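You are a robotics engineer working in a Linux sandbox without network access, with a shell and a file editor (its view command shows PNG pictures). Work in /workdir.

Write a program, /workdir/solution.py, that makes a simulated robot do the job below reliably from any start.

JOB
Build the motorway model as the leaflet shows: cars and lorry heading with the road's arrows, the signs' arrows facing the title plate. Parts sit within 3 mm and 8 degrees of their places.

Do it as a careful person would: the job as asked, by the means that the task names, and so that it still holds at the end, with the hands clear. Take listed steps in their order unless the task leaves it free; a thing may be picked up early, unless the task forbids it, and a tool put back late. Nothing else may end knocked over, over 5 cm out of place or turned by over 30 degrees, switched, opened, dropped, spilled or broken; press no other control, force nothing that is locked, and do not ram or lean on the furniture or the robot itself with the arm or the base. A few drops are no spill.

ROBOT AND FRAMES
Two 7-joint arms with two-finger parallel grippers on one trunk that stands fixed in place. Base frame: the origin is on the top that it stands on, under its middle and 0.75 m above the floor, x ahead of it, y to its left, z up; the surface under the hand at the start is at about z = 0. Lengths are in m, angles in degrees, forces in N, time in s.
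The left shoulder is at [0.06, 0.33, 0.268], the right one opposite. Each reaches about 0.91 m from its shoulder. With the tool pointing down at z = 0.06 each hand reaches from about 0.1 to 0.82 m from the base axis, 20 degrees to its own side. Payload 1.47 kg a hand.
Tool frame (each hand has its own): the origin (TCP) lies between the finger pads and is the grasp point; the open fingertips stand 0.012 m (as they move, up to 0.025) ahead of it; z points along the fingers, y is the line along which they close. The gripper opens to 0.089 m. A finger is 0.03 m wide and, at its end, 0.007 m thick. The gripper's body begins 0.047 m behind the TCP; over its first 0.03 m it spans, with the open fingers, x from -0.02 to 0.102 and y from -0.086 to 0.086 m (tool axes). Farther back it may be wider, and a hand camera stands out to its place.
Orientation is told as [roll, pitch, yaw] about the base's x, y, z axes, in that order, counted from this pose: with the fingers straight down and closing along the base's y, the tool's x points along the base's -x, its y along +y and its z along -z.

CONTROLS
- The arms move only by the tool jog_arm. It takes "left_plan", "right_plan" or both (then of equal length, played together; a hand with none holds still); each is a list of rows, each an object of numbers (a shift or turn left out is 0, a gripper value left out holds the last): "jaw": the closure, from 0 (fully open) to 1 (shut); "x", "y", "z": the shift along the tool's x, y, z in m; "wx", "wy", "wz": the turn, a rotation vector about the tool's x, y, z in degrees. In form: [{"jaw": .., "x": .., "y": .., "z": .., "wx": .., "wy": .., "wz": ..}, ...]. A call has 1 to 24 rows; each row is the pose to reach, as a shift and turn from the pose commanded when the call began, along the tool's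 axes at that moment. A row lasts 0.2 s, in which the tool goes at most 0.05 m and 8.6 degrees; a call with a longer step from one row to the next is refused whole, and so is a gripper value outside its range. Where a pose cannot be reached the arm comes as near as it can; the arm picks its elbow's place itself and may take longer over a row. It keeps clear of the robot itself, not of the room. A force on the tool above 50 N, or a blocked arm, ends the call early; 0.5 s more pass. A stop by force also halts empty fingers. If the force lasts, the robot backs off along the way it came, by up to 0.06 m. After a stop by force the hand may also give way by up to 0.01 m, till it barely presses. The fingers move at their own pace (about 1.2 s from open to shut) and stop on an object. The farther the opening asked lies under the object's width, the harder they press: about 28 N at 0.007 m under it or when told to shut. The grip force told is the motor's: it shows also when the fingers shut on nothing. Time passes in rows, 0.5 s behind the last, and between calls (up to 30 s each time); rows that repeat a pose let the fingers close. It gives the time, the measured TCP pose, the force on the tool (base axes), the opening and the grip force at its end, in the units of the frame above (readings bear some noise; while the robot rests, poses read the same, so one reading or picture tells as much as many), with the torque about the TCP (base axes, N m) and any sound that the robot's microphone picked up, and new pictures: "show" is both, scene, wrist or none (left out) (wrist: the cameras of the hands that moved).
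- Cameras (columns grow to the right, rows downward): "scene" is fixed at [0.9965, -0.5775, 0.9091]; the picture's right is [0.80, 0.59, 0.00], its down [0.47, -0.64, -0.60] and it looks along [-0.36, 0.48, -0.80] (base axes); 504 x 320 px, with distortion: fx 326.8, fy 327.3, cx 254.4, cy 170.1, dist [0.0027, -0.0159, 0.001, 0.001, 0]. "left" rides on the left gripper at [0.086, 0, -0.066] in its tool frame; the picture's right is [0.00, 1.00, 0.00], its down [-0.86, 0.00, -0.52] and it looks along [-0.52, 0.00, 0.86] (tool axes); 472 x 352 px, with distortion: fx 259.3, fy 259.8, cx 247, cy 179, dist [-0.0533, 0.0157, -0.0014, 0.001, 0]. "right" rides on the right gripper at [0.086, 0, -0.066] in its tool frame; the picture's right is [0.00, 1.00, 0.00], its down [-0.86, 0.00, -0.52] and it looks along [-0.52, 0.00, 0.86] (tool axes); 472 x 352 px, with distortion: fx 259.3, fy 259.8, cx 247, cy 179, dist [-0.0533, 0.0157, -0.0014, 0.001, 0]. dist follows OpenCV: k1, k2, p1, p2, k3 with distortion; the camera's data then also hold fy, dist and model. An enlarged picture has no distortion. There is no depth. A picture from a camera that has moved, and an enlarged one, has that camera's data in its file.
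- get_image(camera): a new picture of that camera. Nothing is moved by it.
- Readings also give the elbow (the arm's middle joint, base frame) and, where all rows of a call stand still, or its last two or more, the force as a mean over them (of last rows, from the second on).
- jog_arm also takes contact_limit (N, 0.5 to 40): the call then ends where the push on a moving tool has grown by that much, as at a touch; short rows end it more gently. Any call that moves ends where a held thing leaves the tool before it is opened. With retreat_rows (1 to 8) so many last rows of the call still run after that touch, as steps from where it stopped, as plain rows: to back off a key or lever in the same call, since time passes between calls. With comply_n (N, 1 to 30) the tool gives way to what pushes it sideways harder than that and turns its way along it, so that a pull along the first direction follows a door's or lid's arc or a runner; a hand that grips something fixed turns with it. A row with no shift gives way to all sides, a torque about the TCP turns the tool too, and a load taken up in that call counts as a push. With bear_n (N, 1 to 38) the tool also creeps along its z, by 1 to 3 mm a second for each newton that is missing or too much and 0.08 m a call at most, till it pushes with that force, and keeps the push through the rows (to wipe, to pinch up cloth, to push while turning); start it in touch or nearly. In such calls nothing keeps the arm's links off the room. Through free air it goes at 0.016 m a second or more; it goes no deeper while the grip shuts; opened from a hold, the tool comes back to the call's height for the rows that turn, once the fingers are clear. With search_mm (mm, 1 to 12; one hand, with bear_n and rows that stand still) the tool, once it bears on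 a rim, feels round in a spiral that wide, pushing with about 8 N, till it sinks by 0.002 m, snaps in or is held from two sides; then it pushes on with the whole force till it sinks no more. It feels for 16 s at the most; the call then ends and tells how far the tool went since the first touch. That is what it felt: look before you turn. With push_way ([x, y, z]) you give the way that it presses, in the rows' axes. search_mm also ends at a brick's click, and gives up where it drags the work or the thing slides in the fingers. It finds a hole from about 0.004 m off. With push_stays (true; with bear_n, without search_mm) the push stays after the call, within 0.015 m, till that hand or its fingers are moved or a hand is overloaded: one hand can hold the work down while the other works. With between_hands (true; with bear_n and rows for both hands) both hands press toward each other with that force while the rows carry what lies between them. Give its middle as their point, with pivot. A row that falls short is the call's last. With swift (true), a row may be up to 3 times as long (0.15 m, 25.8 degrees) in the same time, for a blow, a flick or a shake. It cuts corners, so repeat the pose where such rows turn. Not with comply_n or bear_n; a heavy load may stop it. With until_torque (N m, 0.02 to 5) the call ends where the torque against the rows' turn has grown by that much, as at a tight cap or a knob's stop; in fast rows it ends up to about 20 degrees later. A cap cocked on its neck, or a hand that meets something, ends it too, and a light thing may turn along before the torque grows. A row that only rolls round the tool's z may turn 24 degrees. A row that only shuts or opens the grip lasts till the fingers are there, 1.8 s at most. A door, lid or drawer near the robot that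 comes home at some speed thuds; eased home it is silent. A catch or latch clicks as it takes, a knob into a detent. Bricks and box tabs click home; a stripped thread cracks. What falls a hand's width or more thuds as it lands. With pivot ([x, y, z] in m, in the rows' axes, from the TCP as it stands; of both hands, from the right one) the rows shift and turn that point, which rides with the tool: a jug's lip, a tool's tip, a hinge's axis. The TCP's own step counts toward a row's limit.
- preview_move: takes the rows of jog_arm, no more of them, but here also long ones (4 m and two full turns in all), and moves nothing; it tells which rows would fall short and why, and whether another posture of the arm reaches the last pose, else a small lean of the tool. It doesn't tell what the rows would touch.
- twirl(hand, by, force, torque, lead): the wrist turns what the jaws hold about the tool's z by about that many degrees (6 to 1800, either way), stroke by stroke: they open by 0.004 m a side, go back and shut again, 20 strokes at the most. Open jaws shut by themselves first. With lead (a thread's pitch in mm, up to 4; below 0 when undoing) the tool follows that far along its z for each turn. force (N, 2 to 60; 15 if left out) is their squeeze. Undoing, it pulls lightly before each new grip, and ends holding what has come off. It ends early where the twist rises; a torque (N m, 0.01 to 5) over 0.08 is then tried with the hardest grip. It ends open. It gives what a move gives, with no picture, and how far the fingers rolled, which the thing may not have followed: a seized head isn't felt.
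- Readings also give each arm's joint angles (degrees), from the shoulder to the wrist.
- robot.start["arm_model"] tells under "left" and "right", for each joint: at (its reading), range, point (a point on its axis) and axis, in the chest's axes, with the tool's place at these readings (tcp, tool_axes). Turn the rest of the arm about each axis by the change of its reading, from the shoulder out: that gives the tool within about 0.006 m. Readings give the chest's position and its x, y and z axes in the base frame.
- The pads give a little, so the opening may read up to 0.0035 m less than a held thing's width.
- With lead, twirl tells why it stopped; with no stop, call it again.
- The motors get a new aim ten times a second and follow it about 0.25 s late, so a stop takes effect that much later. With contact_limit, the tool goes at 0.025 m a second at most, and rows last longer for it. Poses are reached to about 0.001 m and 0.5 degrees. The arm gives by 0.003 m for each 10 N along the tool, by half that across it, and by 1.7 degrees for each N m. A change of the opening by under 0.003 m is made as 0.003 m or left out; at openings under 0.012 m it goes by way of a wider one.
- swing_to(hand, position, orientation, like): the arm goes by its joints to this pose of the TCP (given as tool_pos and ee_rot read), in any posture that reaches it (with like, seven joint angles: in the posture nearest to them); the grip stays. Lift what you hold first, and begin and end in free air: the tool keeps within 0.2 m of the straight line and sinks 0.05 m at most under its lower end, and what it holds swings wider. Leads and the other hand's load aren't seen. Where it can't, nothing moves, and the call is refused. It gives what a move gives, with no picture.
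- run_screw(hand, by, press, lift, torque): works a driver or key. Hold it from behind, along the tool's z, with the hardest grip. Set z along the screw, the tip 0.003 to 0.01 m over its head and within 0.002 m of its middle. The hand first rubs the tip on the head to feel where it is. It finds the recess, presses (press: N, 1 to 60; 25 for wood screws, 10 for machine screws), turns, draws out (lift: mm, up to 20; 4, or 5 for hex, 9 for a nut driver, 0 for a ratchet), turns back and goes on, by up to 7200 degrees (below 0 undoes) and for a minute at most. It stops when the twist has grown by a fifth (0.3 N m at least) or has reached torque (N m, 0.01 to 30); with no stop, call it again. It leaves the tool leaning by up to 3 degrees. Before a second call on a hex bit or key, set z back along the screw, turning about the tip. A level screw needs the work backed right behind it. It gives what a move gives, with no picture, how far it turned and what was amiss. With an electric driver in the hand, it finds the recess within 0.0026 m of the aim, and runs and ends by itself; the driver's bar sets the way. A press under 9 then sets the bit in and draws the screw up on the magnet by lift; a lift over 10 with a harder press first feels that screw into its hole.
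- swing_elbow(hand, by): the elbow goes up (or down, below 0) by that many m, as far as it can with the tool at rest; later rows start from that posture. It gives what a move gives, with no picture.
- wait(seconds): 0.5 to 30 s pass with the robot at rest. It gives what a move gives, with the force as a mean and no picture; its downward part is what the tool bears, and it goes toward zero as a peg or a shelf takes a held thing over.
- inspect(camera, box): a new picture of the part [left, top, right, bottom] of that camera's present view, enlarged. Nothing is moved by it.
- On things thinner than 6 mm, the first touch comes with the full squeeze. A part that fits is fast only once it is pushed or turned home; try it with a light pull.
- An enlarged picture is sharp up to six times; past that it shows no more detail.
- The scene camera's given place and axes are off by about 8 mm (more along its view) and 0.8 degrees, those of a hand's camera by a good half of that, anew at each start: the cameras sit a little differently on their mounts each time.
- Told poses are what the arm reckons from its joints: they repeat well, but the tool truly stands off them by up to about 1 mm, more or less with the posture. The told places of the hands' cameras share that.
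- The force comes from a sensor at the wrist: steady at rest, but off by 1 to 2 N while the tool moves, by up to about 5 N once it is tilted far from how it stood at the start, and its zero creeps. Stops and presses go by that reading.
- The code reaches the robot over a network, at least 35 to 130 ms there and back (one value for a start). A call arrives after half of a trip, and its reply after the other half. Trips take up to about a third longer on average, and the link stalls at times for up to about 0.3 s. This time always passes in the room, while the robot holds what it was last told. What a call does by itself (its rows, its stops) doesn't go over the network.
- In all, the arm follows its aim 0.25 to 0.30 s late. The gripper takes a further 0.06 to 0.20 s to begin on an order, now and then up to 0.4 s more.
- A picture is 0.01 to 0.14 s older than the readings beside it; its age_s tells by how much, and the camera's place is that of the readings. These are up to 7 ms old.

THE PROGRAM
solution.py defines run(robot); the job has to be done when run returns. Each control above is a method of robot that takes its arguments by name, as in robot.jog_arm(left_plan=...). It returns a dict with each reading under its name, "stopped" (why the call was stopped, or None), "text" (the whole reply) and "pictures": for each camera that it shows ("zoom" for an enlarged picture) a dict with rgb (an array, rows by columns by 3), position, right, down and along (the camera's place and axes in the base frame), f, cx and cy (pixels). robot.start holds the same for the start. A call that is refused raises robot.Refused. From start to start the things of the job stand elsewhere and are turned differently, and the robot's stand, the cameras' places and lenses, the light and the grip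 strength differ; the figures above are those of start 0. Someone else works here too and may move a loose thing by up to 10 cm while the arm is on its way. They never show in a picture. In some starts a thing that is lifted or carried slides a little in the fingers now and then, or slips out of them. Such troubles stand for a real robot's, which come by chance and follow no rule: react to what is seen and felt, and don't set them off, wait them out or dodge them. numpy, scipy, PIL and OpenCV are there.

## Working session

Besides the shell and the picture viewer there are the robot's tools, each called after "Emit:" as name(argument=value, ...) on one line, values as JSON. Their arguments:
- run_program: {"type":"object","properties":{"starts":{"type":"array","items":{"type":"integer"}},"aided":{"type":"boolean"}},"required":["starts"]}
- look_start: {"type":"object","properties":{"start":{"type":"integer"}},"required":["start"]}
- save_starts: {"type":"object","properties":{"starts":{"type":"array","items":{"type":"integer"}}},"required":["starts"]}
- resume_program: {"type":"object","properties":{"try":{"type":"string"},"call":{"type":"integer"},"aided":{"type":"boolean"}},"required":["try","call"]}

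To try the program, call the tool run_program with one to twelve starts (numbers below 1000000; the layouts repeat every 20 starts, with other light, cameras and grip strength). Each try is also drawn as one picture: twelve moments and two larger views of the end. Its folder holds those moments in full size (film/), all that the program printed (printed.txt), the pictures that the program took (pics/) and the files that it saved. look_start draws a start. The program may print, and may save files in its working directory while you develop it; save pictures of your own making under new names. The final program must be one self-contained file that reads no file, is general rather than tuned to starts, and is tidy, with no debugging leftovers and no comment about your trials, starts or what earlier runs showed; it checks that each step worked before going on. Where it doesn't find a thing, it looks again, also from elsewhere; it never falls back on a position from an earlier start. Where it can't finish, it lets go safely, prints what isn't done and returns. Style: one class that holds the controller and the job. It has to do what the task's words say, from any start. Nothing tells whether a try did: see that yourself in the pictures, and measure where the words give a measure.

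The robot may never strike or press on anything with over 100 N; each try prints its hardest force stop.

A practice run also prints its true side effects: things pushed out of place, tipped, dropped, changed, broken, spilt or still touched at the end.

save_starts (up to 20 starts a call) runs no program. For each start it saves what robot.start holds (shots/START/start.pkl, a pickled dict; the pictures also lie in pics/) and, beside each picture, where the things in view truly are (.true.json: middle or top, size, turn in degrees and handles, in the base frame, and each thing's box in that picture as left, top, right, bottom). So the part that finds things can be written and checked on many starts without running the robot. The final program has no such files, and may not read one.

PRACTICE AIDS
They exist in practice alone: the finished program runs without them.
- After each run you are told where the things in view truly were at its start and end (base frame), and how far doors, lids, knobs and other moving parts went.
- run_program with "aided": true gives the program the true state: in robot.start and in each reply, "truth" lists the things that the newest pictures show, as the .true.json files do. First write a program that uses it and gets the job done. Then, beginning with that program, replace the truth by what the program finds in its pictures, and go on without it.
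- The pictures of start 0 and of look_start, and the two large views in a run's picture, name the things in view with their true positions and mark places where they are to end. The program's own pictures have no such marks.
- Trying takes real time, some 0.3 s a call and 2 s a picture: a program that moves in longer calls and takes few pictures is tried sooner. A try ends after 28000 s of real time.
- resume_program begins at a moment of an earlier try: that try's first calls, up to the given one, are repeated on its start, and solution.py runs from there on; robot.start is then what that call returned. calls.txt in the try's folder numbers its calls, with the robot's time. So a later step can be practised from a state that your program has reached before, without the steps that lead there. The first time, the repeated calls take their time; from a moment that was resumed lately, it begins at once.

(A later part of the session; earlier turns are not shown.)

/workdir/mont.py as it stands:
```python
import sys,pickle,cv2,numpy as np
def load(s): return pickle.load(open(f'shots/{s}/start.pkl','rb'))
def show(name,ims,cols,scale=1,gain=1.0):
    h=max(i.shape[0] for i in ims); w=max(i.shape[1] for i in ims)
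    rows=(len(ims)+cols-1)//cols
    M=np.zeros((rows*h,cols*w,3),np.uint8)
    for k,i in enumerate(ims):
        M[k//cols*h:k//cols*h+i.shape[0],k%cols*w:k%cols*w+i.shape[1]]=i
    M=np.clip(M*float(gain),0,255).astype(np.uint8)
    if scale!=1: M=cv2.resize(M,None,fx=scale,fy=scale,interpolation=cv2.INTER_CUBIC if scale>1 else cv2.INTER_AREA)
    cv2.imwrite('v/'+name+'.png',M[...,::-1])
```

View /workdir/v/a.png

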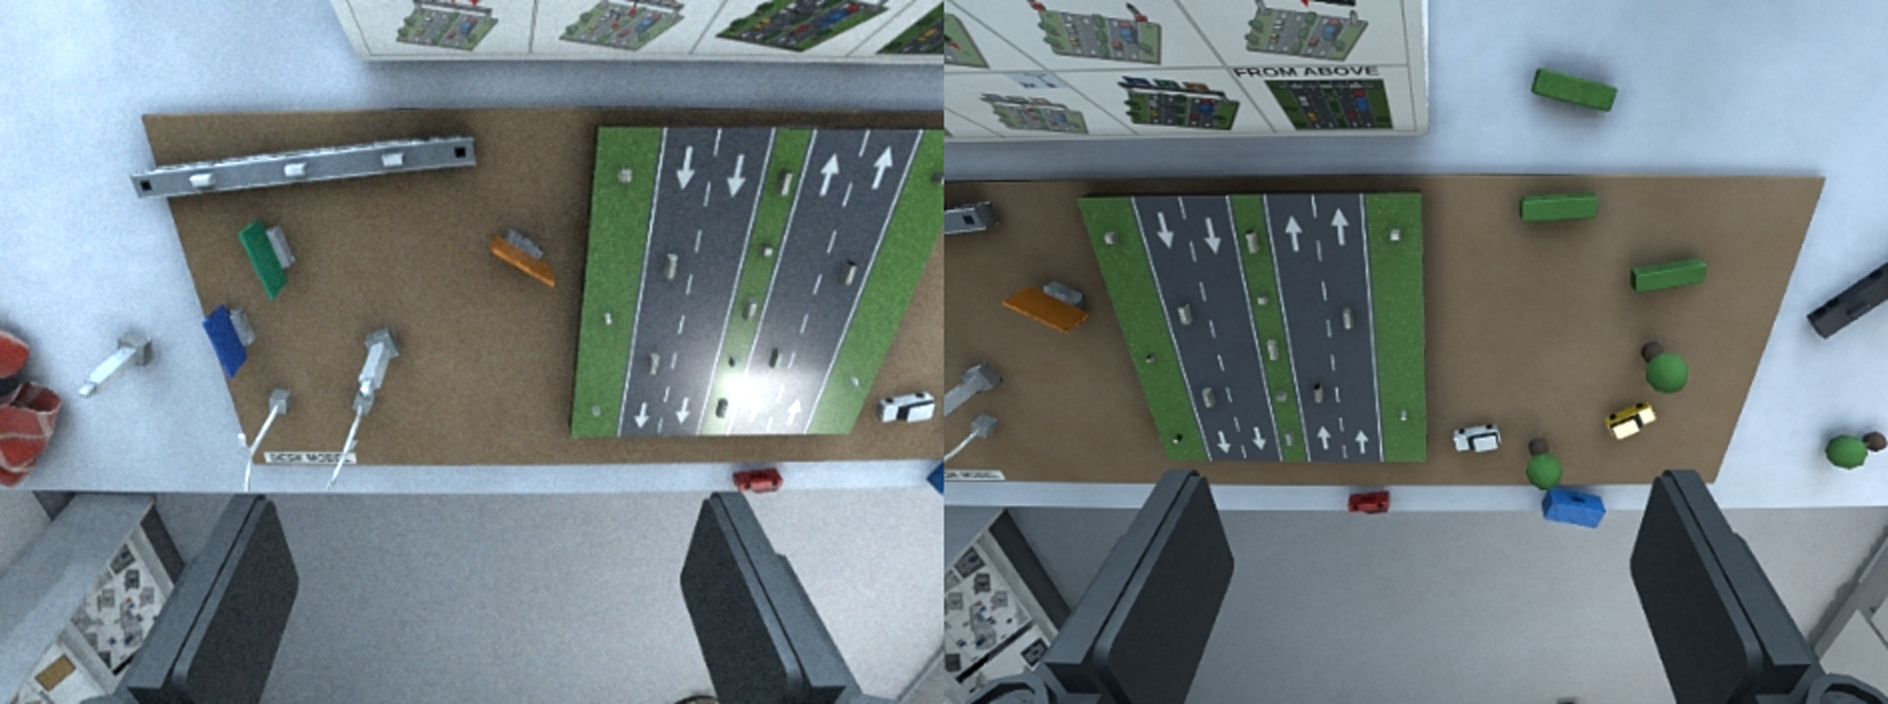

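View /workdir/v/b.png

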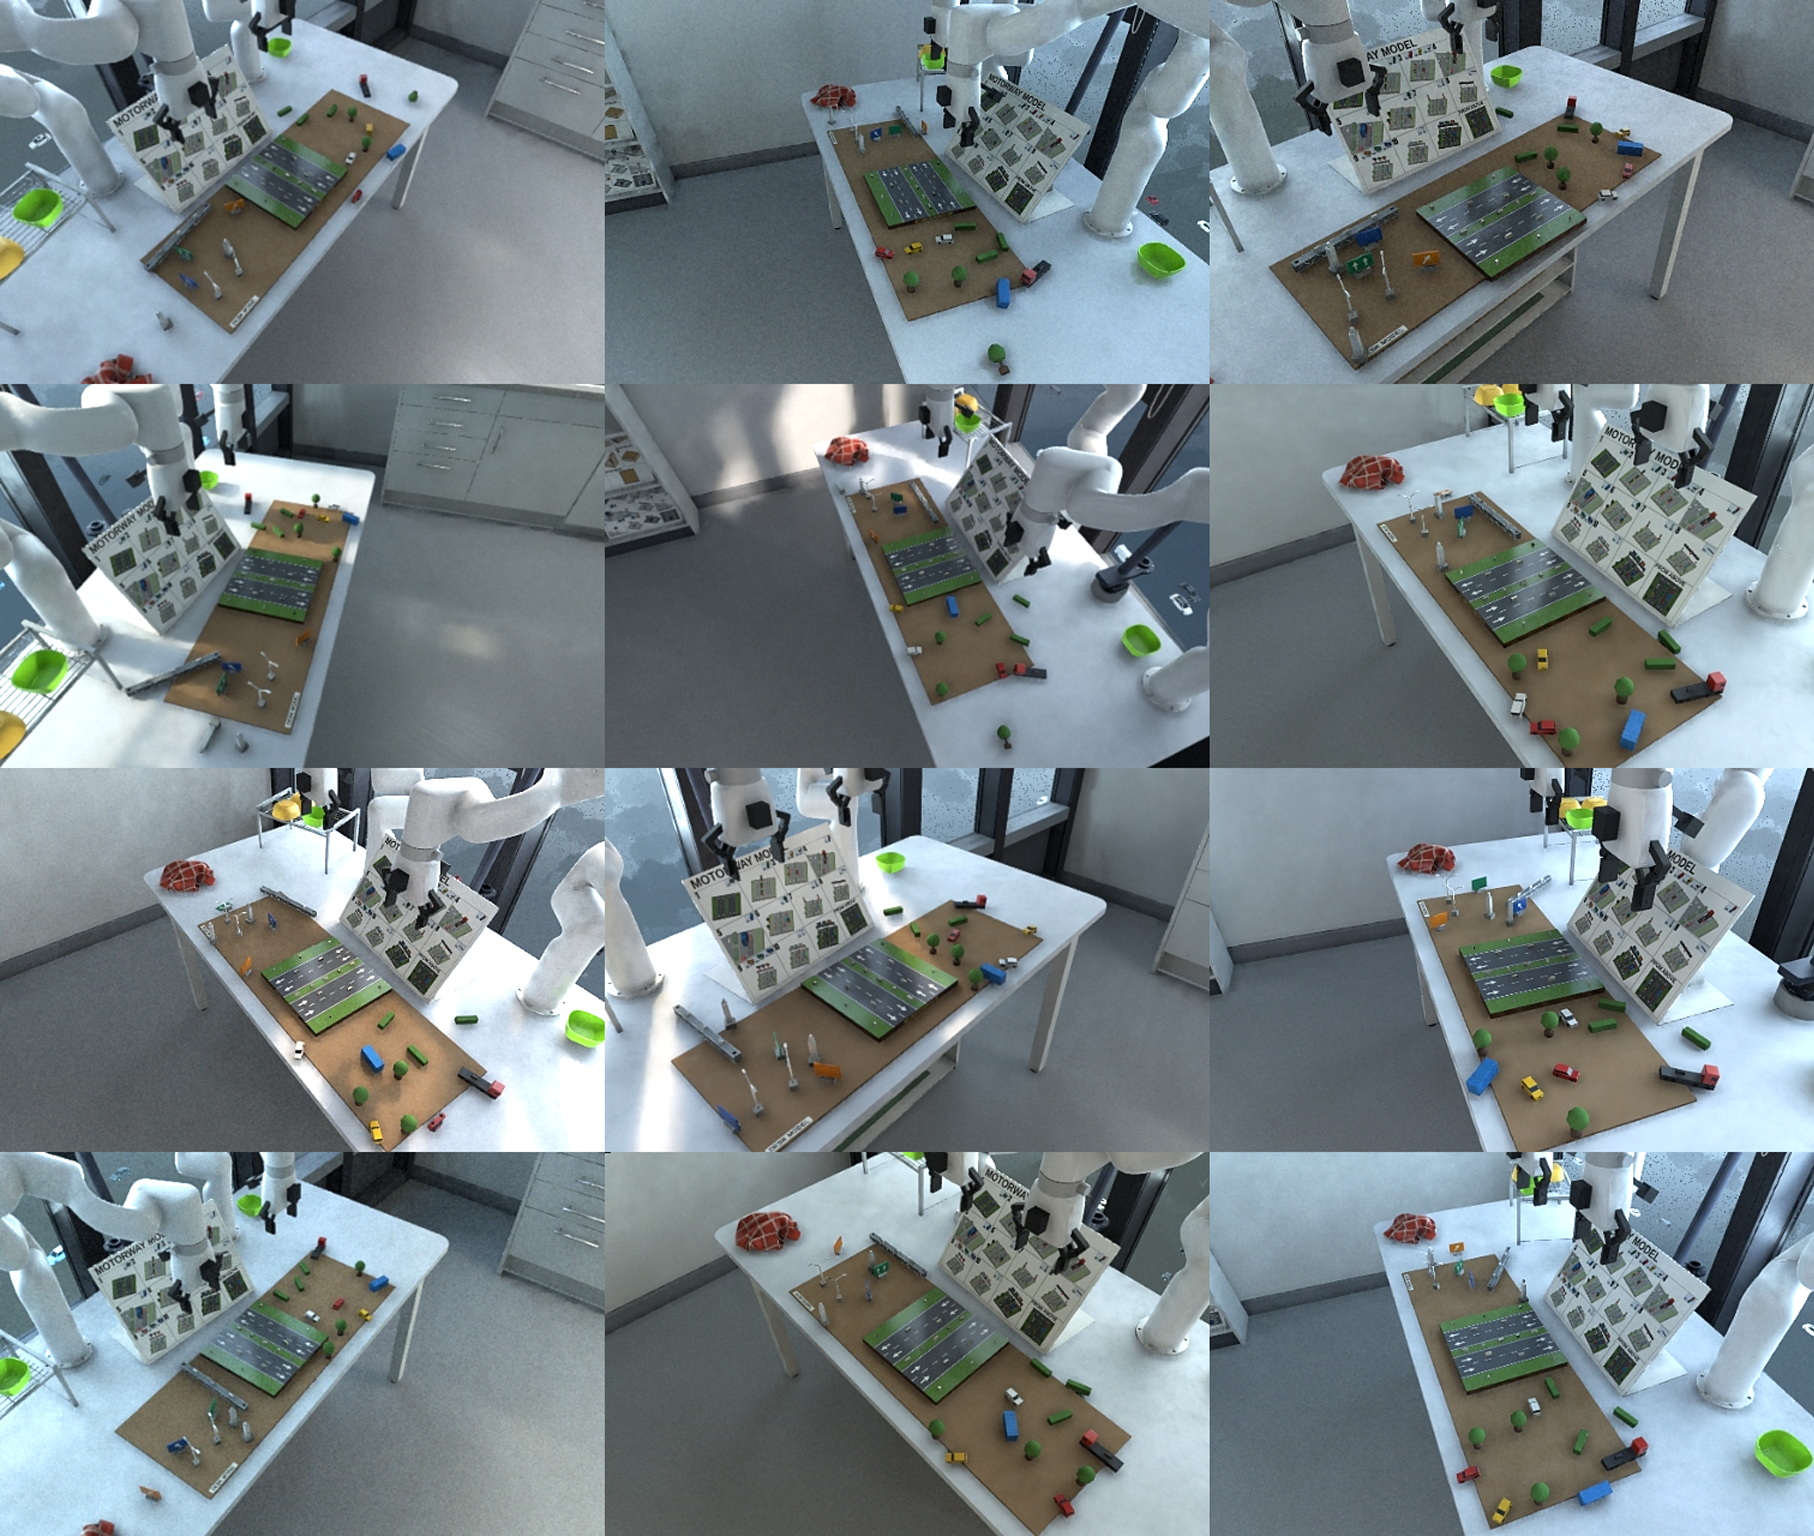

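```bash
cd /workdir; python3 -c "
import json,collections
A=collections.defaultdict(list)
for s in range(20):
    seen={}
    for c in ['scene','left','right']:
        d=json.load(open(f'shots/{s}/pics/000_{c}.true.json'))
        for t in d['things']: seen[(t['name'],tuple(t['centre']))]=t
        if set(d)-{'time_s','things'}: print(d.keys())
    for t in seen.values(): A[t['name']].append((s,t))
for n,l in A.items():
    print(n,l[0][1]['size'],len(l))
    print('   ',' | '.join(f\"{s}:{t['centre'][0]:.3f},{t['centre'][1]:.3f},{t['centre'][2]:.3f} y{t['yaw']:.0f} t{t['tilt']}\" for s,t in l))
"
```

```text
model base [0.26, 0.26, 0.024] 20
    0:0.502,0.000,0.018 y90 t0 | 1:0.503,0.029,0.018 y180 t0 | 2:0.579,-0.025,0.018 y176 t0 | 3:0.502,0.000,0.018 y90 t0 | 4:0.502,-0.300,0.018 y90 t0 | 5:0.502,0.000,0.018 y90 t0 | 6:0.502,-0.050,0.018 y90 t0 | 7:0.502,0.050,0.018 y90 t0 | 8:0.502,-0.300,0.018 y90 t0 | 9:0.502,0.000,0.018 y90 t0 | 10:0.504,-0.032,0.018 y-88 t0 | 11:0.502,0.000,0.018 y90 t0 | 12:0.502,0.000,0.018 y90 t0 | 13:0.502,-0.050,0.018 y90 t0 | 14:0.502,-0.300,0.018 y90 t0 | 15:0.502,-0.300,0.018 y90 t0 | 16:0.502,0.000,0.018 y90 t0 | 17:0.502,-0.300,0.018 y90 t0 | 18:0.502,-0.300,0.018 y90 t0 | 19:0.452,-0.050,0.018 y90 t0
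model hedge [0.016, 0.056, 0.016] 60
    0:0.304,0.236,0.008 y168 t0 | 0:0.384,0.233,0.014 y-176 t0 | 0:0.439,0.329,0.014 y-170 t0 | 1:0.439,0.339,0.014 y-86 t0 | 1:0.440,0.221,0.014 y-107 t0 | 1:0.377,0.307,0.014 y166 t0 | 2:0.455,0.179,0.014 y-21 t0 | 2:0.438,0.359,0.014 y-56 t0 | 2:0.242,0.307,0.008 y-84 t0 | 3:0.440,0.357,0.014 y-116 t0 | 3:0.365,0.252,0.014 y-98 t0 | 3:0.444,0.241,0.014 y49 t0 | 4:0.364,0.058,0.014 y-138 t0 | 4:0.285,-0.061,0.008 y-150 t0 | 4:0.433,-0.043,0.014 y-74 t0 | 5:0.438,0.191,0.014 y-81 t0 | 5:0.348,0.294,0.008 y170 t0 | 5:0.409,0.329,0.014 y58 t0 | 6:0.285,0.263,0.008 y-122 t0 | 6:0.458,0.147,0.014 y103 t0 | 6:0.469,0.266,0.014 y-1 t0 | 7:0.406,0.280,0.014 y57 t0 | 7:0.286,0.317,0.008 y155 t0 | 7:0.465,0.393,0.014 y-18 t0 | 8:0.383,-0.119,0.014 y-126 t0 | 8:0.431,-0.070,0.014 y86 t0 | 8:0.275,0.017,0.008 y16 t0 | 9:0.417,0.190,0.014 y86 t0 | 9:0.402,0.336,0.014 y-121 t0 | 9:0.432,0.264,0.014 y54 t0 | 10:0.373,0.195,0.014 y-2 t0 | 10:0.350,0.288,0.012 y24 t12 | 10:0.447,0.309,0.014 y71 t0 | 11:0.442,0.187,0.014 y177 t0 | 11:0.449,0.342,0.014 y135 t0 | 11:0.324,0.318,0.008 y-159 t0 | 12:0.441,0.270,0.014 y99 t0 | 12:0.243,0.318,0.008 y3 t0 | 12:0.340,0.250,0.011 y-55 t7 | 13:0.461,0.144,0.014 y48 t0 | 13:0.367,0.280,0.014 y-166 t0 | 13:0.437,0.272,0.014 y-121 t0 | 14:0.277,-0.035,0.008 y54 t0 | 14:0.398,-0.133,0.014 y-95 t0 | 14:0.455,0.017,0.014 y-96 t0 | 15:0.424,-0.132,0.014 y-73 t0 | 15:0.352,-0.004,0.012 y44 t10 | 15:0.310,-0.053,0.008 y-90 t0 | 16:0.384,0.180,0.014 y-33 t0 | 16:0.346,0.258,0.008 y-44 t90 | 16:0.425,0.253,0.014 y-19 t0 | 17:0.428,0.034,0.014 y-66 t0 | 17:0.266,-0.030,0.008 y123 t0 | 17:0.446,-0.129,0.014 y10 t0 | 18:0.377,0.014,0.014 y126 t0 | 18:0.345,-0.045,0.012 y84 t8 | 18:0.433,0.009,0.014 y-17 t0 | 19:0.393,0.108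,0.014 y-80 t0 | 19:0.210,0.223,0.008 y139 t0 | 19:0.348,0.267,0.014 y-20 t0
white model car [0.018, 0.044, 0.017] 20
    0:0.610,0.180,0.014 y-168 t0 | 1:0.512,0.248,0.014 y-108 t0 | 2:0.694,0.200,0.012 y-32 t12 | 3:0.603,0.452,0.011 y79 t25 | 4:0.670,-0.022,0.014 y77 t0 | 5:0.684,0.263,0.014 y131 t16 | 6:0.689,0.090,0.013 y-47 t12 | 7:0.677,0.325,0.014 y126 t0 | 8:0.486,-0.113,0.014 y7 t0 | 9:0.546,0.171,0.014 y-91 t0 | 10:0.483,0.206,0.014 y-4 t0 | 11:0.502,0.221,0.014 y174 t0 | 12:0.641,0.382,0.014 y107 t0 | 13:0.550,0.191,0.014 y111 t0 | 14:0.517,-0.110,0.014 y96 t0 | 15:0.638,0.135,0.014 y-14 t0 | 16:0.585,0.262,0.014 y-14 t0 | 17:0.522,0.059,0.014 y18 t0 | 18:0.566,0.036,0.014 y3 t0 | 19:0.512,0.129,0.014 y-176 t0
yellow model car [0.018, 0.044, 0.017] 20
    0:0.588,0.327,0.014 y30 t0 | 1:0.598,0.252,0.014 y-87 t0 | 2:0.554,0.448,0.013 y174 t12 | 3:0.580,0.360,0.014 y-97 t0 | 4:0.669,-0.174,0.014 y-124 t0 | 5:0.588,0.198,0.014 y-34 t0 | 6:0.675,0.346,0.014 y152 t0 | 7:0.636,0.493,0.014 y172 t14 | 8:0.620,0.030,0.014 y13 t0 | 9:0.672,0.267,0.014 y-103 t0 | 10:0.686,0.225,0.014 y-134 t14 | 11:0.651,0.419,0.014 y-49 t0 | 12:0.616,0.185,0.014 y-34 t0 | 13:0.672,0.100,0.014 y69 t0 | 14:0.675,-0.179,0.014 y43 t0 | 15:0.557,-0.133,0.014 y-87 t0 | 16:0.568,0.396,0.014 y82 t0 | 17:0.690,-0.172,0.013 y123 t12 | 18:0.495,-0.123,0.014 y43 t0 | 19:0.444,0.282,0.014 y123 t0
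red model car [0.018, 0.044, 0.017] 20
    0:0.705,0.067,0.009 y14 t90 | 1:0.671,0.242,0.014 y54 t0 | 2:0.671,0.307,0.014 y-152 t0 | 3:0.495,0.367,0.014 y174 t0 | 4:0.462,0.122,0.014 y-9 t0 | 5:0.674,0.323,0.014 y-123 t0 | 6:0.553,0.407,0.009 y-95 t90 | 7:0.502,0.328,0.014 y-168 t0 | 8:0.550,0.017,0.014 y47 t0 | 9:0.580,0.262,0.014 y5 t0 | 10:0.598,0.437,0.014 y163 t0 | 11:0.689,0.326,0.013 y-95 t12 | 12:0.528,0.173,0.014 y-44 t0 | 13:0.631,0.379,0.014 y0 t0 | 14:0.593,-0.007,0.014 y-138 t0 | 15:0.465,0.133,0.014 y-127 t0 | 16:0.546,0.453,0.012 y33 t10 | 17:0.537,-0.140,0.014 y91 t0 | 18:0.657,-0.089,0.014 y179 t0 | 19:0.504,0.400,0.012 y-121 t13
model lorry [0.024, 0.092, 0.036] 20
    0:0.459,0.512,0.018 y44 t0 | 1:0.356,0.425,0.024 y-68 t0 | 2:0.376,0.442,0.024 y34 t8 | 3:0.282,0.369,0.018 y16 t0 | 4:0.388,0.156,0.022 y-117 t8 | 5:0.399,0.410,0.024 y72 t0 | 6:0.408,0.399,0.023 y17 t6 | 7:0.433,0.491,0.024 y-36 t8 | 8:0.354,0.097,0.023 y60 t7 | 9:0.388,0.437,0.025 y14 t8 | 10:0.450,0.419,0.024 y-179 t0 | 11:0.384,0.404,0.024 y93 t0 | 12:0.407,0.400,0.024 y110 t0 | 13:0.437,0.373,0.024 y32 t0 | 14:0.352,0.061,0.022 y17 t11 | 15:0.357,0.081,0.024 y-44 t0 | 16:0.422,0.460,0.022 y172 t5 | 17:0.377,0.156,0.021 y82 t11 | 18:0.437,0.112,0.024 y47 t0 | 19:0.420,0.370,0.024 y86 t0
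model container [0.023, 0.061, 0.026] 20
    0:0.709,0.288,0.012 y-44 t90 | 1:0.462,0.452,0.017 y-28 t8 | 2:0.621,0.385,0.019 y123 t0 | 3:0.679,0.377,0.019 y71 t0 | 4:0.505,-0.114,0.019 y-12 t0 | 5:0.554,0.410,0.019 y121 t0 | 6:0.566,0.213,0.019 y-7 t0 | 7:0.678,0.254,0.019 y-89 t0 | 8:0.692,-0.020,0.018 y-53 t9 | 9:0.638,0.405,0.019 y163 t0 | 10:0.548,0.252,0.019 y139 t0 | 11:0.479,0.453,0.016 y-88 t18 | 12:0.695,0.329,0.017 y89 t8 | 13:0.695,0.241,0.017 y87 t8 | 14:0.579,0.098,0.019 y19 t0 | 15:0.690,-0.191,0.018 y33 t11 | 16:0.667,0.178,0.019 y4 t0 | 17:0.689,-0.048,0.018 y148 t11 | 18:0.620,0.115,0.019 y-43 t0 | 19:0.615,0.339,0.019 y-77 t0
model tree [0.033, 0.033, 0.056] 60
    0:0.514,0.334,0.034 y-160 t0 | 0:0.624,0.242,0.034 y134 t0 | 0:0.626,0.567,0.015 y-168 t79 | 1:0.541,0.388,0.034 y137 t0 | 1:0.550,0.586,0.015 y49 t79 | 1:0.648,0.366,0.034 y-75 t0 | 2:0.521,0.197,0.034 y-70 t0 | 2:0.599,0.153,0.034 y-7 t0 | 2:0.525,0.367,0.034 y-149 t0 | 3:0.518,0.245,0.034 y-88 t0 | 3:0.533,0.433,0.034 y90 t0 | 3:0.667,0.157,0.034 y-179 t0 | 4:0.587,-0.023,0.034 y-123 t0 | 4:0.646,0.118,0.034 y132 t0 | 4:0.541,0.281,0.015 y169 t78 | 5:0.648,0.202,0.034 y90 t0 | 5:0.522,0.349,0.034 y152 t0 | 5:0.664,0.378,0.034 y64 t0 | 6:0.658,0.274,0.034 y-146 t0 | 6:0.620,0.379,0.034 y-24 t0 | 6:0.543,0.278,0.034 y20 t0 | 7:0.580,0.241,0.034 y60 t0 | 7:0.670,0.193,0.034 y-152 t0 | 7:0.505,0.238,0.034 y9 t0 | 8:0.538,-0.089,0.034 y-121 t0 | 8:0.674,-0.084,0.034 y-102 t0 | 8:0.585,0.132,0.034 y176 t0 | 9:0.560,0.417,0.034 y-140 t0 | 9:0.649,0.166,0.034 y-145 t0 | 9:0.668,0.072,0.034 y-95 t0 | 10:0.531,0.429,0.034 y49 t0 | 10:0.680,0.158,0.034 y-110 t0 | 10:0.567,0.324,0.034 y114 t0 | 11:0.580,0.425,0.034 y93 t0 | 11:0.650,0.268,0.034 y3 t0 | 11:0.556,0.260,0.034 y-112 t0 | 12:0.629,0.244,0.034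 y-125 t0 | 12:0.676,0.062,0.034 y-11 t0 | 12:0.528,0.405,0.034 y158 t0 | 13:0.552,0.121,0.034 y-144 t0 | 13:0.555,0.249,0.034 y-69 t0 | 13:0.588,0.347,0.034 y-74 t0 | 14:0.630,-0.103,0.034 y-28 t0 | 14:0.513,-0.063,0.034 y51 t0 | 14:0.492,0.066,0.034 y140 t0 | 15:0.587,0.053,0.034 y141 t0 | 15:0.546,-0.055,0.034 y-85 t0 | 15:0.681,0.079,0.034 y174 t0 | 16:0.535,0.191,0.034 y-36 t0 | 16:0.676,0.403,0.034 y137 t0 | 16:0.646,0.335,0.034 y143 t0 | 17:0.659,0.090,0.034 y7 t0 | 17:0.494,-0.047,0.034 y176 t0 | 17:0.604,0.081,0.034 y91 t0 | 18:0.583,-0.093,0.034 y115 t0 | 18:0.494,0.018,0.034 y152 t0 | 18:0.550,0.092,0.034 y166 t0 | 19:0.513,0.185,0.034 y-107 t0 | 19:0.615,0.279,0.034 y128 t0 | 19:0.605,0.208,0.034 y161 t0
gantry post [0.022, 0.022, 0.075] 40
    0:0.547,-0.510,0.038 y-109 t0 | 0:0.540,-0.291,0.044 y-70 t0 | 1:0.649,-0.500,0.038 y-54 t0 | 1:0.597,-0.250,0.044 y98 t0 | 2:0.670,-0.421,0.044 y141 t0 | 2:0.470,-0.352,0.044 y-166 t0 | 3:0.585,-0.492,0.038 y-117 t0 | 3:0.506,-0.492,0.009 y-6 t96 | 4:0.687,-0.793,0.009 y-82 t96 | 4:0.610,-0.729,0.044 y94 t0 | 5:0.621,-0.167,0.044 y-172 t0 | 5:0.525,-0.377,0.044 y-71 t0 | 6:0.676,-0.385,0.044 y-113 t0 | 6:0.536,-0.401,0.044 y19 t0 | 7:0.364,-0.257,0.044 y67 t0 | 7:0.576,-0.200,0.044 y-39 t0 | 8:0.470,-0.516,0.044 y-2 t0 | 8:0.511,-0.571,0.044 y131 t0 | 9:0.652,-0.264,0.044 y-113 t0 | 9:0.597,-0.250,0.044 y98 t0 | 10:0.674,-0.274,0.044 y163 t0 | 10:0.457,-0.346,0.044 y92 t0 | 11:0.373,-0.156,0.044 y-174 t0 | 11:0.581,-0.433,0.044 y63 t0 | 12:0.657,-0.171,0.044 y104 t0 | 12:0.446,-0.344,0.044 y80 t0 | 13:0.574,-0.237,0.044 y148 t0 | 13:0.521,-0.347,0.044 y22 t0 | 14:0.568,-0.476,0.044 y153 t0 | 14:0.449,-0.583,0.044 y-63 t0 | 15:0.469,-0.784,0.009 y142 t96 | 15:0.515,-0.624,0.044 y74 t0 | 16:0.412,-0.181,0.044 y177 t0 |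 16:0.517,-0.363,0.044 y-17 t0 | 17:0.567,-0.783,0.038 y9 t0 | 17:0.597,-0.550,0.044 y98 t0 | 18:0.577,-0.842,0.038 y-37 t0 | 18:0.540,-0.571,0.044 y161 t0 | 19:0.378,-0.219,0.044 y129 t0 | 19:0.484,-0.414,0.044 y72 t0
model street lamp [0.058, 0.015, 0.091] 40
    0:0.597,-0.315,0.051 y151 t0 | 0:0.597,-0.390,0.051 y169 t0 | 1:0.597,-0.315,0.051 y151 t0 | 1:0.597,-0.390,0.051 y169 t0 | 2:0.597,-0.315,0.051 y151 t0 | 2:0.597,-0.390,0.051 y169 t0 | 3:0.597,-0.315,0.051 y151 t0 | 3:0.597,-0.390,0.051 y169 t0 | 4:0.597,-0.615,0.051 y151 t0 | 4:0.597,-0.690,0.051 y169 t0 | 5:0.597,-0.315,0.051 y151 t0 | 5:0.597,-0.390,0.051 y169 t0 | 6:0.597,-0.365,0.051 y151 t0 | 6:0.597,-0.440,0.051 y169 t0 | 7:0.597,-0.265,0.051 y151 t0 | 7:0.597,-0.340,0.051 y169 t0 | 8:0.597,-0.615,0.051 y151 t0 | 8:0.597,-0.690,0.051 y169 t0 | 9:0.597,-0.315,0.051 y151 t0 | 9:0.597,-0.390,0.051 y169 t0 | 10:0.597,-0.315,0.051 y151 t0 | 10:0.597,-0.390,0.051 y169 t0 | 11:0.597,-0.315,0.051 y151 t0 | 11:0.597,-0.390,0.051 y169 t0 | 12:0.597,-0.315,0.051 y151 t0 | 12:0.597,-0.390,0.051 y169 t0 | 13:0.597,-0.365,0.051 y151 t0 | 13:0.597,-0.440,0.051 y169 t0 | 14:0.597,-0.615,0.051 y151 t0 | 14:0.597,-0.690,0.051 y169 t0 | 15:0.597,-0.615,0.051 y151 t0 | 15:0.597,-0.690,0.051 y169 t0 | 16:0.597,-0.315,0.051 y151 t0 | 16:0.597,-0.390,0.051 y169 t0 | 17:0.597,-0.615,0.051 y151 t0 | 17:0.597,-0.690,0.051 y169 t0 | 18:0.597,-0.615,0.051 y151 t0 | 18:0.597,-0.690,0.051 y169 t0 | 19:0.547,-0.365,0.051 y151 t0 | 19:0.547,-0.440,0.051 y169 t0
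```

```bash
cd /workdir; cat > solution.py <<'E'
import numpy as np, cv2
def run(robot):
    print([m for m in dir(robot) if not m.startswith('_')])
    for i,b in enumerate([[70,50,230,200],[70,70,150,130],[140,50,220,110],[80,115,160,175],[140,95,220,155],[100,140,180,200],[160,120,240,180]]):
        r=robot.inspect(camera='scene',box=b)
        p=r['pictures']['zoom']
        print(r['text']); print({k:(v if k!='rgb' else v.shape) for k,v in p.items()})
    r=robot.inspect(camera='left',box=[100,100,180,160])
    p=r['pictures']['zoom']
    print(r['text']); print({k:(v if k!='rgb' else v.shape) for k,v in p.items()})
    print(r.keys())
E
```

```text
(no output)
```

Emit:
run_program(starts=[7], aided=true)

```text
start 7: the program ran to its end; ended at 1 s after 8 calls; force stops 0; side effects: none; picture: runs/003_start7/film.png
truly, at the start (base frame, m): model base middle [0.502, 0.05, 0.018], turned 90.0 degrees; model hedge middle [0.406, 0.28, 0.014], turned 57.0 degrees; model hedge middle [0.286, 0.317, 0.008], turned 155.0 degrees; model hedge middle [0.465, 0.393, 0.014], turned -18.0 degrees; white model car middle [0.677, 0.325, 0.014], turned 126.0 degrees; yellow model car middle [0.636, 0.493, 0.014], turned 172.0 degrees; red model car middle [0.502, 0.328, 0.014], turned -168.0 degrees; model lorry middle [0.433, 0.491, 0.024], turned -36.0 degrees; model container middle [0.678, 0.254, 0.019], turned -89.0 degrees; model tree middle [0.58, 0.241, 0.034], turned 60.0 degrees; model tree middle [0.67, 0.193, 0.034], turned -152.0 degrees; model tree middle [0.505, 0.238, 0.034], turned 9.0 degrees; gantry post middle [0.364, -0.257, 0.044], turned 67.0 degrees; model street lamp middle [0.597, -0.265, 0.051], turned 151.0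 degrees; gantry post middle [0.576, -0.2, 0.044], turned -39.0 degrees; model street lamp middle [0.597, -0.34, 0.051], turned 169.0 degrees
truly, at the end (base frame, m): model base middle [0.502, 0.05, 0.018], turned 90.0 degrees; model hedge middle [0.406, 0.28, 0.014], turned 57.0 degrees; model hedge middle [0.286, 0.317, 0.008], turned 155.0 degrees; model hedge middle [0.465, 0.393, 0.014], turned -18.0 degrees; white model car middle [0.677, 0.325, 0.014], turned 126.0 degrees; yellow model car middle [0.636, 0.493, 0.014], turned 172.0 degrees; red model car middle [0.502, 0.328, 0.014], turned -168.0 degrees; model lorry middle [0.433, 0.491, 0.024], turned -36.0 degrees; model container middle [0.678, 0.254, 0.019], turned -89.0 degrees; model tree middle [0.58, 0.241, 0.034], turned 60.0 degrees; model tree middle [0.67, 0.193, 0.034], turned -152.0 degrees; model tree middle [0.505, 0.238, 0.034], turned 9.0 degrees; gantry post middle [0.364, -0.257, 0.044], turned 67.0 degrees; model street lamp middle [0.597, -0.265, 0.051], turned 151.0 degrees; gantry post middle [0.576, -0.2, 0.044], turned -39.0 degrees; model street lamp middle [0.597, -0.34, 0.051], turned 169.0 degrees
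f, cx and cy of its own
{'position': array([ 1.1296, -0.5293,  0.7042]), 'right': array([0.7382, 0.6746, 0.    ]), 'down': array([ 0.412 , -0.4509, -0.7918]), 'along': array([-0.5341,  0.5845, -0.6108]), 'f': 836.6, 'cx': 474.2, 'cy': 255.4, 'age_s': 0.048, 'rgb': (319, 504, 3)}
5.30 times; it has an f, cx and cy of its own
{'position': array([ 1.1296, -0.5293,  0.7042]), 'right': array([0.7382, 0.6746, 0.    ]), 'down': array([ 0.412 , -0.4509, -0.7918]), 'along': array([-0.5341,  0.5845, -0.6108]), 'f': 2087.5, 'cx': 1018.5, 'cy': 531.3, 'age_s': 0.021, 'rgb': (319, 504, 3)}
5.31 times; it has an f, cx and cy of its own
{'position': array([ 1.1296, -0.5293,  0.7042]), 'right': array([0.7382, 0.6746, 0.    ]), 'down': array([ 0.412 , -0.4509, -0.7918]), 'along': array([-0.5341,  0.5845, -0.6108]), 'f': 2090.4, 'cx': 647.2, 'cy': 637.4, 'age_s': 0.031, 'rgb': (319, 504, 3)}
5.31 times; it has an f, cx and cy of its own
{'position': array([ 1.1296, -0.5293,  0.7042]), 'right': array([0.7382, 0.6746, 0.    ]), 'down': array([ 0.412 , -0.4509, -0.7918]), 'along': array([-0.5341,  0.5845, -0.6108]), 'f': 2093.4, 'cx': 967.0, 'cy': 293.0, 'age_s': 0.041, 'rgb': (319, 504, 3)}
5.31 times; it has an f, cx and cy of its own
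{'position': array([ 1.1296, -0.5293,  0.7042]), 'right': array([0.7382, 0.6746, 0.    ]), 'down': array([ 0.412 , -0.4509, -0.7918]), 'along': array([-0.5341,  0.5845, -0.6108]), 'f': 2093.4, 'cx': 647.8, 'cy': 399.0, 'age_s': 0.031, 'rgb': (319, 504, 3)}
5.31 times; it has an f, cx and cy of its own
{'position': array([ 1.1296, -0.5293,  0.7042]), 'right': array([0.7382, 0.6746, 0.    ]), 'down': array([ 0.412 , -0.4509, -0.7918]), 'along': array([-0.5341,  0.5845, -0.6108]), 'f': 2093.4, 'cx': 860.3, 'cy': 160.1, 'age_s': 0.041, 'rgb': (319, 504, 3)}
5.32 times; it has an f, cx and cy of its own
{'position': array([ 1.1296, -0.5293,  0.7042]), 'right': array([0.7382, 0.6746, 0.    ]), 'down': array([ 0.412 , -0.4509, -0.7918]), 'along': array([-0.5341,  0.5845, -0.6108]), 'f': 2096.4, 'cx': 541.5, 'cy': 266.5, 'age_s': 0.018, 'rgb': (319, 504, 3)}
5.69 times; it has an f, cx and cy of its own
{'position': array([0.2757, 0.1498, 0.4193]), 'right': array([-0.0028,  1.    ,  0.0011]), 'down': array([0.857 , 0.0018, 0.5153]), 'along': array([ 0.5153,  0.0024, -0.857 ]), 'f': 1476.0, 'cx': 855.0, 'cy': 458.3, 'age_s': 0.021, 'rgb': (351, 472, 3)}
dict_keys(['stopped', 'text', '5.69 times; it has an f, cx and cy of its own', 'truth', 'pictures'])
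```

```bash
cd /workdir; ls -R runs/003_start7; cat runs/003_start7/printed.txt | head -3;  cat runs/003_start7/calls.txt; python3 -c "
from mont import *
import glob
show('a',[cv2.imread(f)[...,::-1] for f in sorted(glob.glob('runs/003_start7/pics/*zoom*.png'))],3,1.3,1.2)
"; cat runs/003_start7/pics/001*true*
```

```text
runs/003_start7:
calls.txt
film
film.png
pics
printed.txt
solution.py

runs/003_start7/film:
00_0s.png
01_0s.png
02_0s.png
03_0s.png
04_0s.png
05_0s.png
06_1s.png
07_1s.png
08_1s.png
09_1s.png
10_1s.png
11_1s.png

runs/003_start7/pics:
000_left.json
000_left.png
000_right.json
000_right.png
000_scene.json
000_scene.png
001_zoom.json
001_zoom.png
002_zoom.json
002_zoom.png
003_zoom.json
003_zoom.png
004_zoom.json
004_zoom.png
005_zoom.json
005_zoom.png
006_zoom.json
006_zoom.png
007_zoom.json
007_zoom.png
008_zoom.json
008_zoom.png
['Refused', 'start']
2.12 times; it has an f, cx and cy of its own
{'position': array([ 1.1296, -0.5293,  0.7042]), 'right': array([0.7382, 0.6746, 0.    ]), 'down': array([ 0.412 , -0.4509, -0.7918]), 'along': array([-0.5341,  0.5845, -0.6108]), 'f': 836.6, 'cx': 474.2, 'cy': 255.4, 'age_s': 0.048, 'rgb': (319, 504, 3)}
1 0.1 s inspect
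2 0.2 s inspect
3 0.3 s inspect
4 0.4 s inspect
5 0.5 s inspect
6 0.6 s inspect
7 0.8 s inspect
8 0.8 s inspectcat: 'runs/003_start7/pics/001*true*': No such file or directory
```

View /workdir/v/a.png

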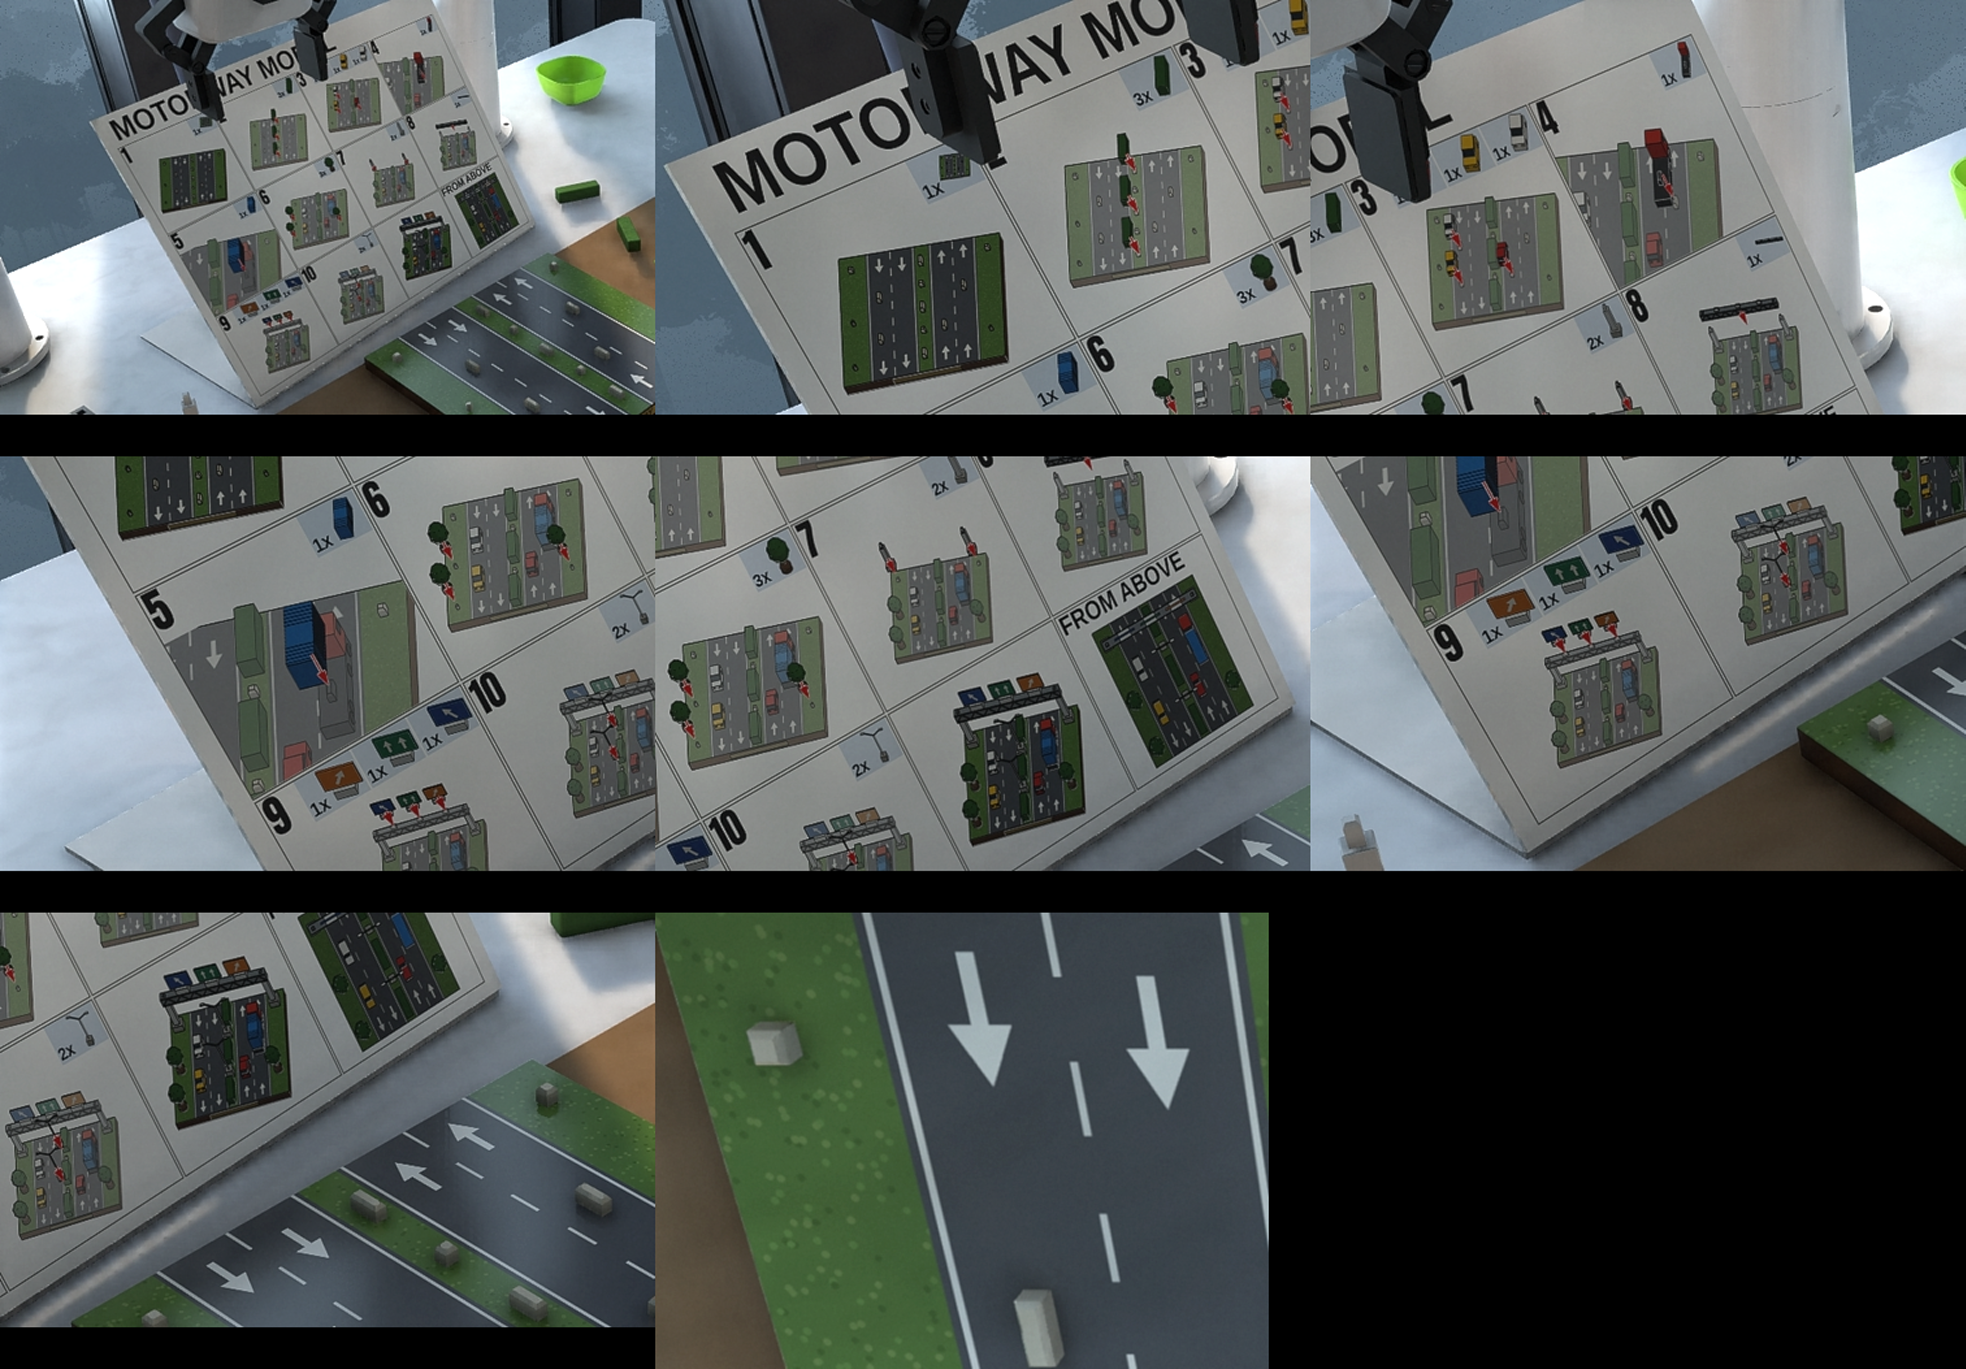

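View /workdir/runs/003_start7/film.png

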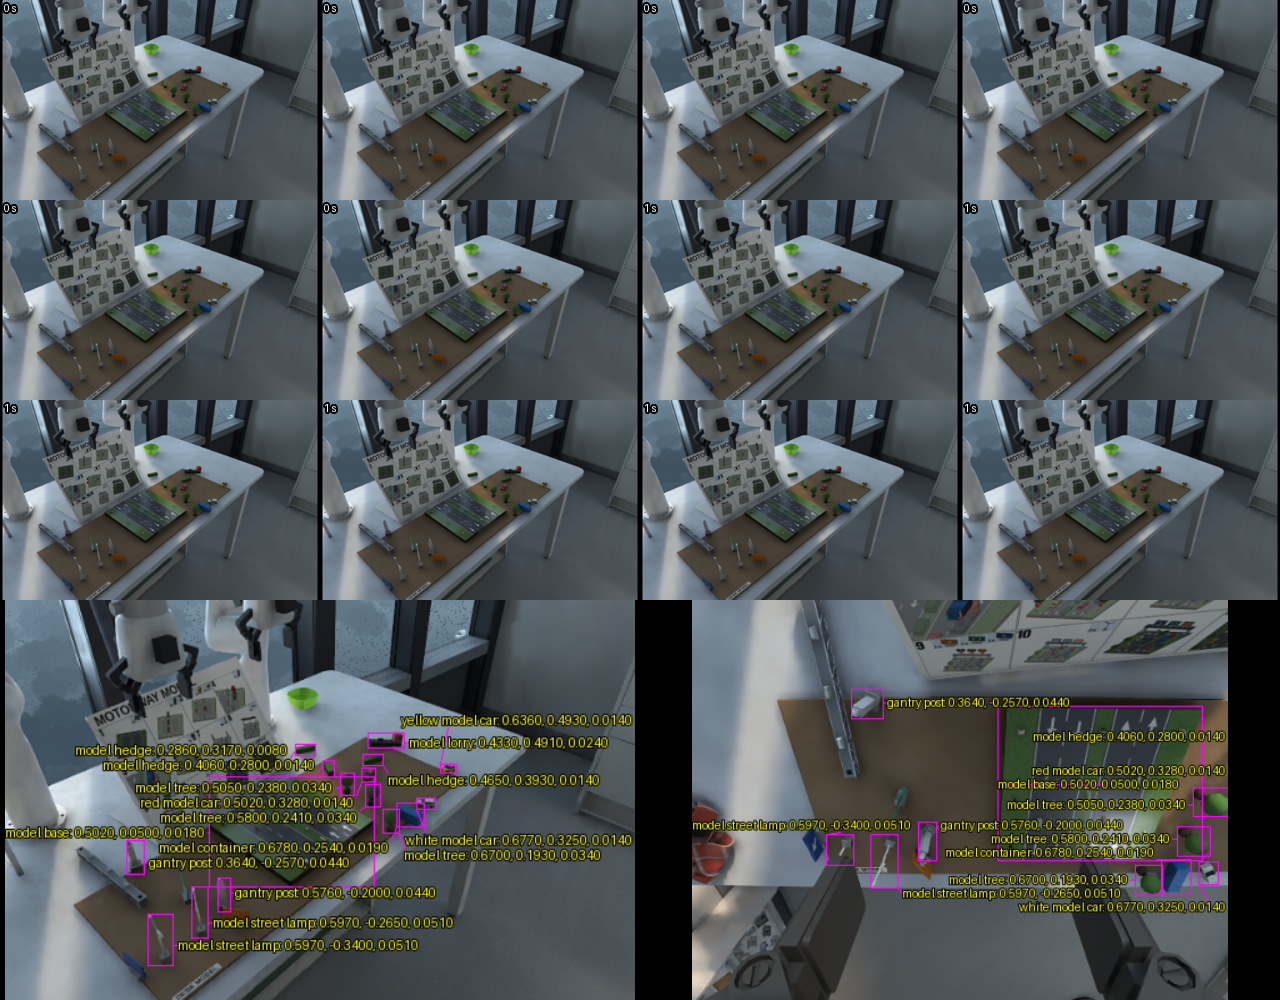

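```bash
cd /workdir; cat > exlib.py <<'E'
import numpy as np, cv2, pickle, os, time
from scipy.spatial.transform import Rotation as Rot
R0=np.diag([-1.,1,-1])
def rot(rpy): return Rot.from_euler('xyz',rpy,degrees=True).as_matrix()@R0
def rpy(R): return Rot.from_matrix(R@R0).as_euler('xyz',degrees=True)
class X:
    def __init__(s,robot):
        s.r=robot; s.st=dict(robot.start); s.log=[]
    def up(s,r):
        s.st.update({k:v for k,v in r.items() if k!='pictures'}); return r
    def pose(s,h): return np.array(s.st[h+'_tool_pos']),rot(s.st[h+'_ee_rot'])
    def move(s,h,p,R=None,jaw=None,step=0.04,**kw):
        for _ in range(6):
            p0,Ra=s.pose(h)
            if R is None: R=Ra
            d=Ra.T@(np.array(p)-p0); w=Rot.from_matrix(Ra.T@R).as_rotvec(degrees=True)
            n=max(1,int(np.ceil(max(np.linalg.norm(d)/step,np.linalg.norm(w)/8))))
            rows=[]
            for i in range(1,min(n,24)+1):
                a=i/n; row=dict(zip(['x','y','z','wx','wy','wz'],map(float,np.r_[d*a,w*a])))
                if jaw is not None: row['jaw']=jaw
                rows.append(row)
            r=s.up(s.r.jog_arm(**{h+'_plan':rows},**kw))
            if n<=24 or r['stopped']: return r
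    def swing(s,h,p,R,**kw):
        return s.up(s.r.swing_to(hand=h,position=[float(v) for v in p],orientation=[float(v) for v in rpy(R)],**kw))
    def jaw(s,h,j): return s.up(s.r.jog_arm(**{h+'_plan':[{'jaw':j}]}))
    def shot(s,h,box=None,tag=''):
        r=s.r.get_image(camera=h) if box is None else s.r.inspect(camera=h,box=[float(v) for v in box])
        p=list(r['pictures'].values())[0]
        s.log.append(dict(tag=tag,cam=h,pic=p,st=dict(s.st),truth=r.get('truth')))
        return p
    def save(s): pickle.dump(s.log,open('log.pkl','wb'))
    def truth(s,name): return [t for t in s.r.start['truth'] if name in t['name']]
    def zoom_at(s,h,P,z=6,tag=''):
        p,R=s.pose(h); c=s.r.start['pictures'][h]
        q=R.T@(np.array(P)-p)-[0.086,0,-0.066]
        q=np.array([[0,1,0],[-.856,0,-.517],[-.517,0,.856]])@q
        u=q[:2]/q[2]*c['f']+[c['cx'],c['cy']]
        w,hh=472/z/2,352/z/2
        u=np.clip(u,[w,hh],[472-w,352-hh])
        return s.shot(h,[u[0]-w,u[1]-hh,u[0]+w,u[1]+hh],tag)
E
cat > ex1.py <<'E'
def run(robot):
    x=X(robot); print(os.getcwd(), os.cpu_count(), type(robot.start['truth']))
    t=robot.start['truth']
    print(str(t)[:300])
    l=[a for a in t if 'lamp' in a['name']] if isinstance(t,list) else [a for v in t.values() for a in v if 'lamp' in a['name']]
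    c=max(l,key=lambda a:a['centre'][1])['centre']; sh=np.array([c[0]-.597,c[1]+.315,0])
    t0=time.time()
    x.move('left',[0.35,0.45,0.35])
    r=x.swing('right',sh+[0.45,-0.02,0.27],rot([0,-25,180]))
    print(r['text'])
    print(time.time()-t0)
    x.shot('right')
    print(time.time()-t0)
    x.zoom_at('right',sh+[0.28,0.05,0.06],2.5)
    x.zoom_at('right',sh+[0.25,0.,0.14],1.5)
    print(time.time()-t0)
    x.save()
E
cat exlib.py ex1.py > solution.py
```

```text
(no output)
```

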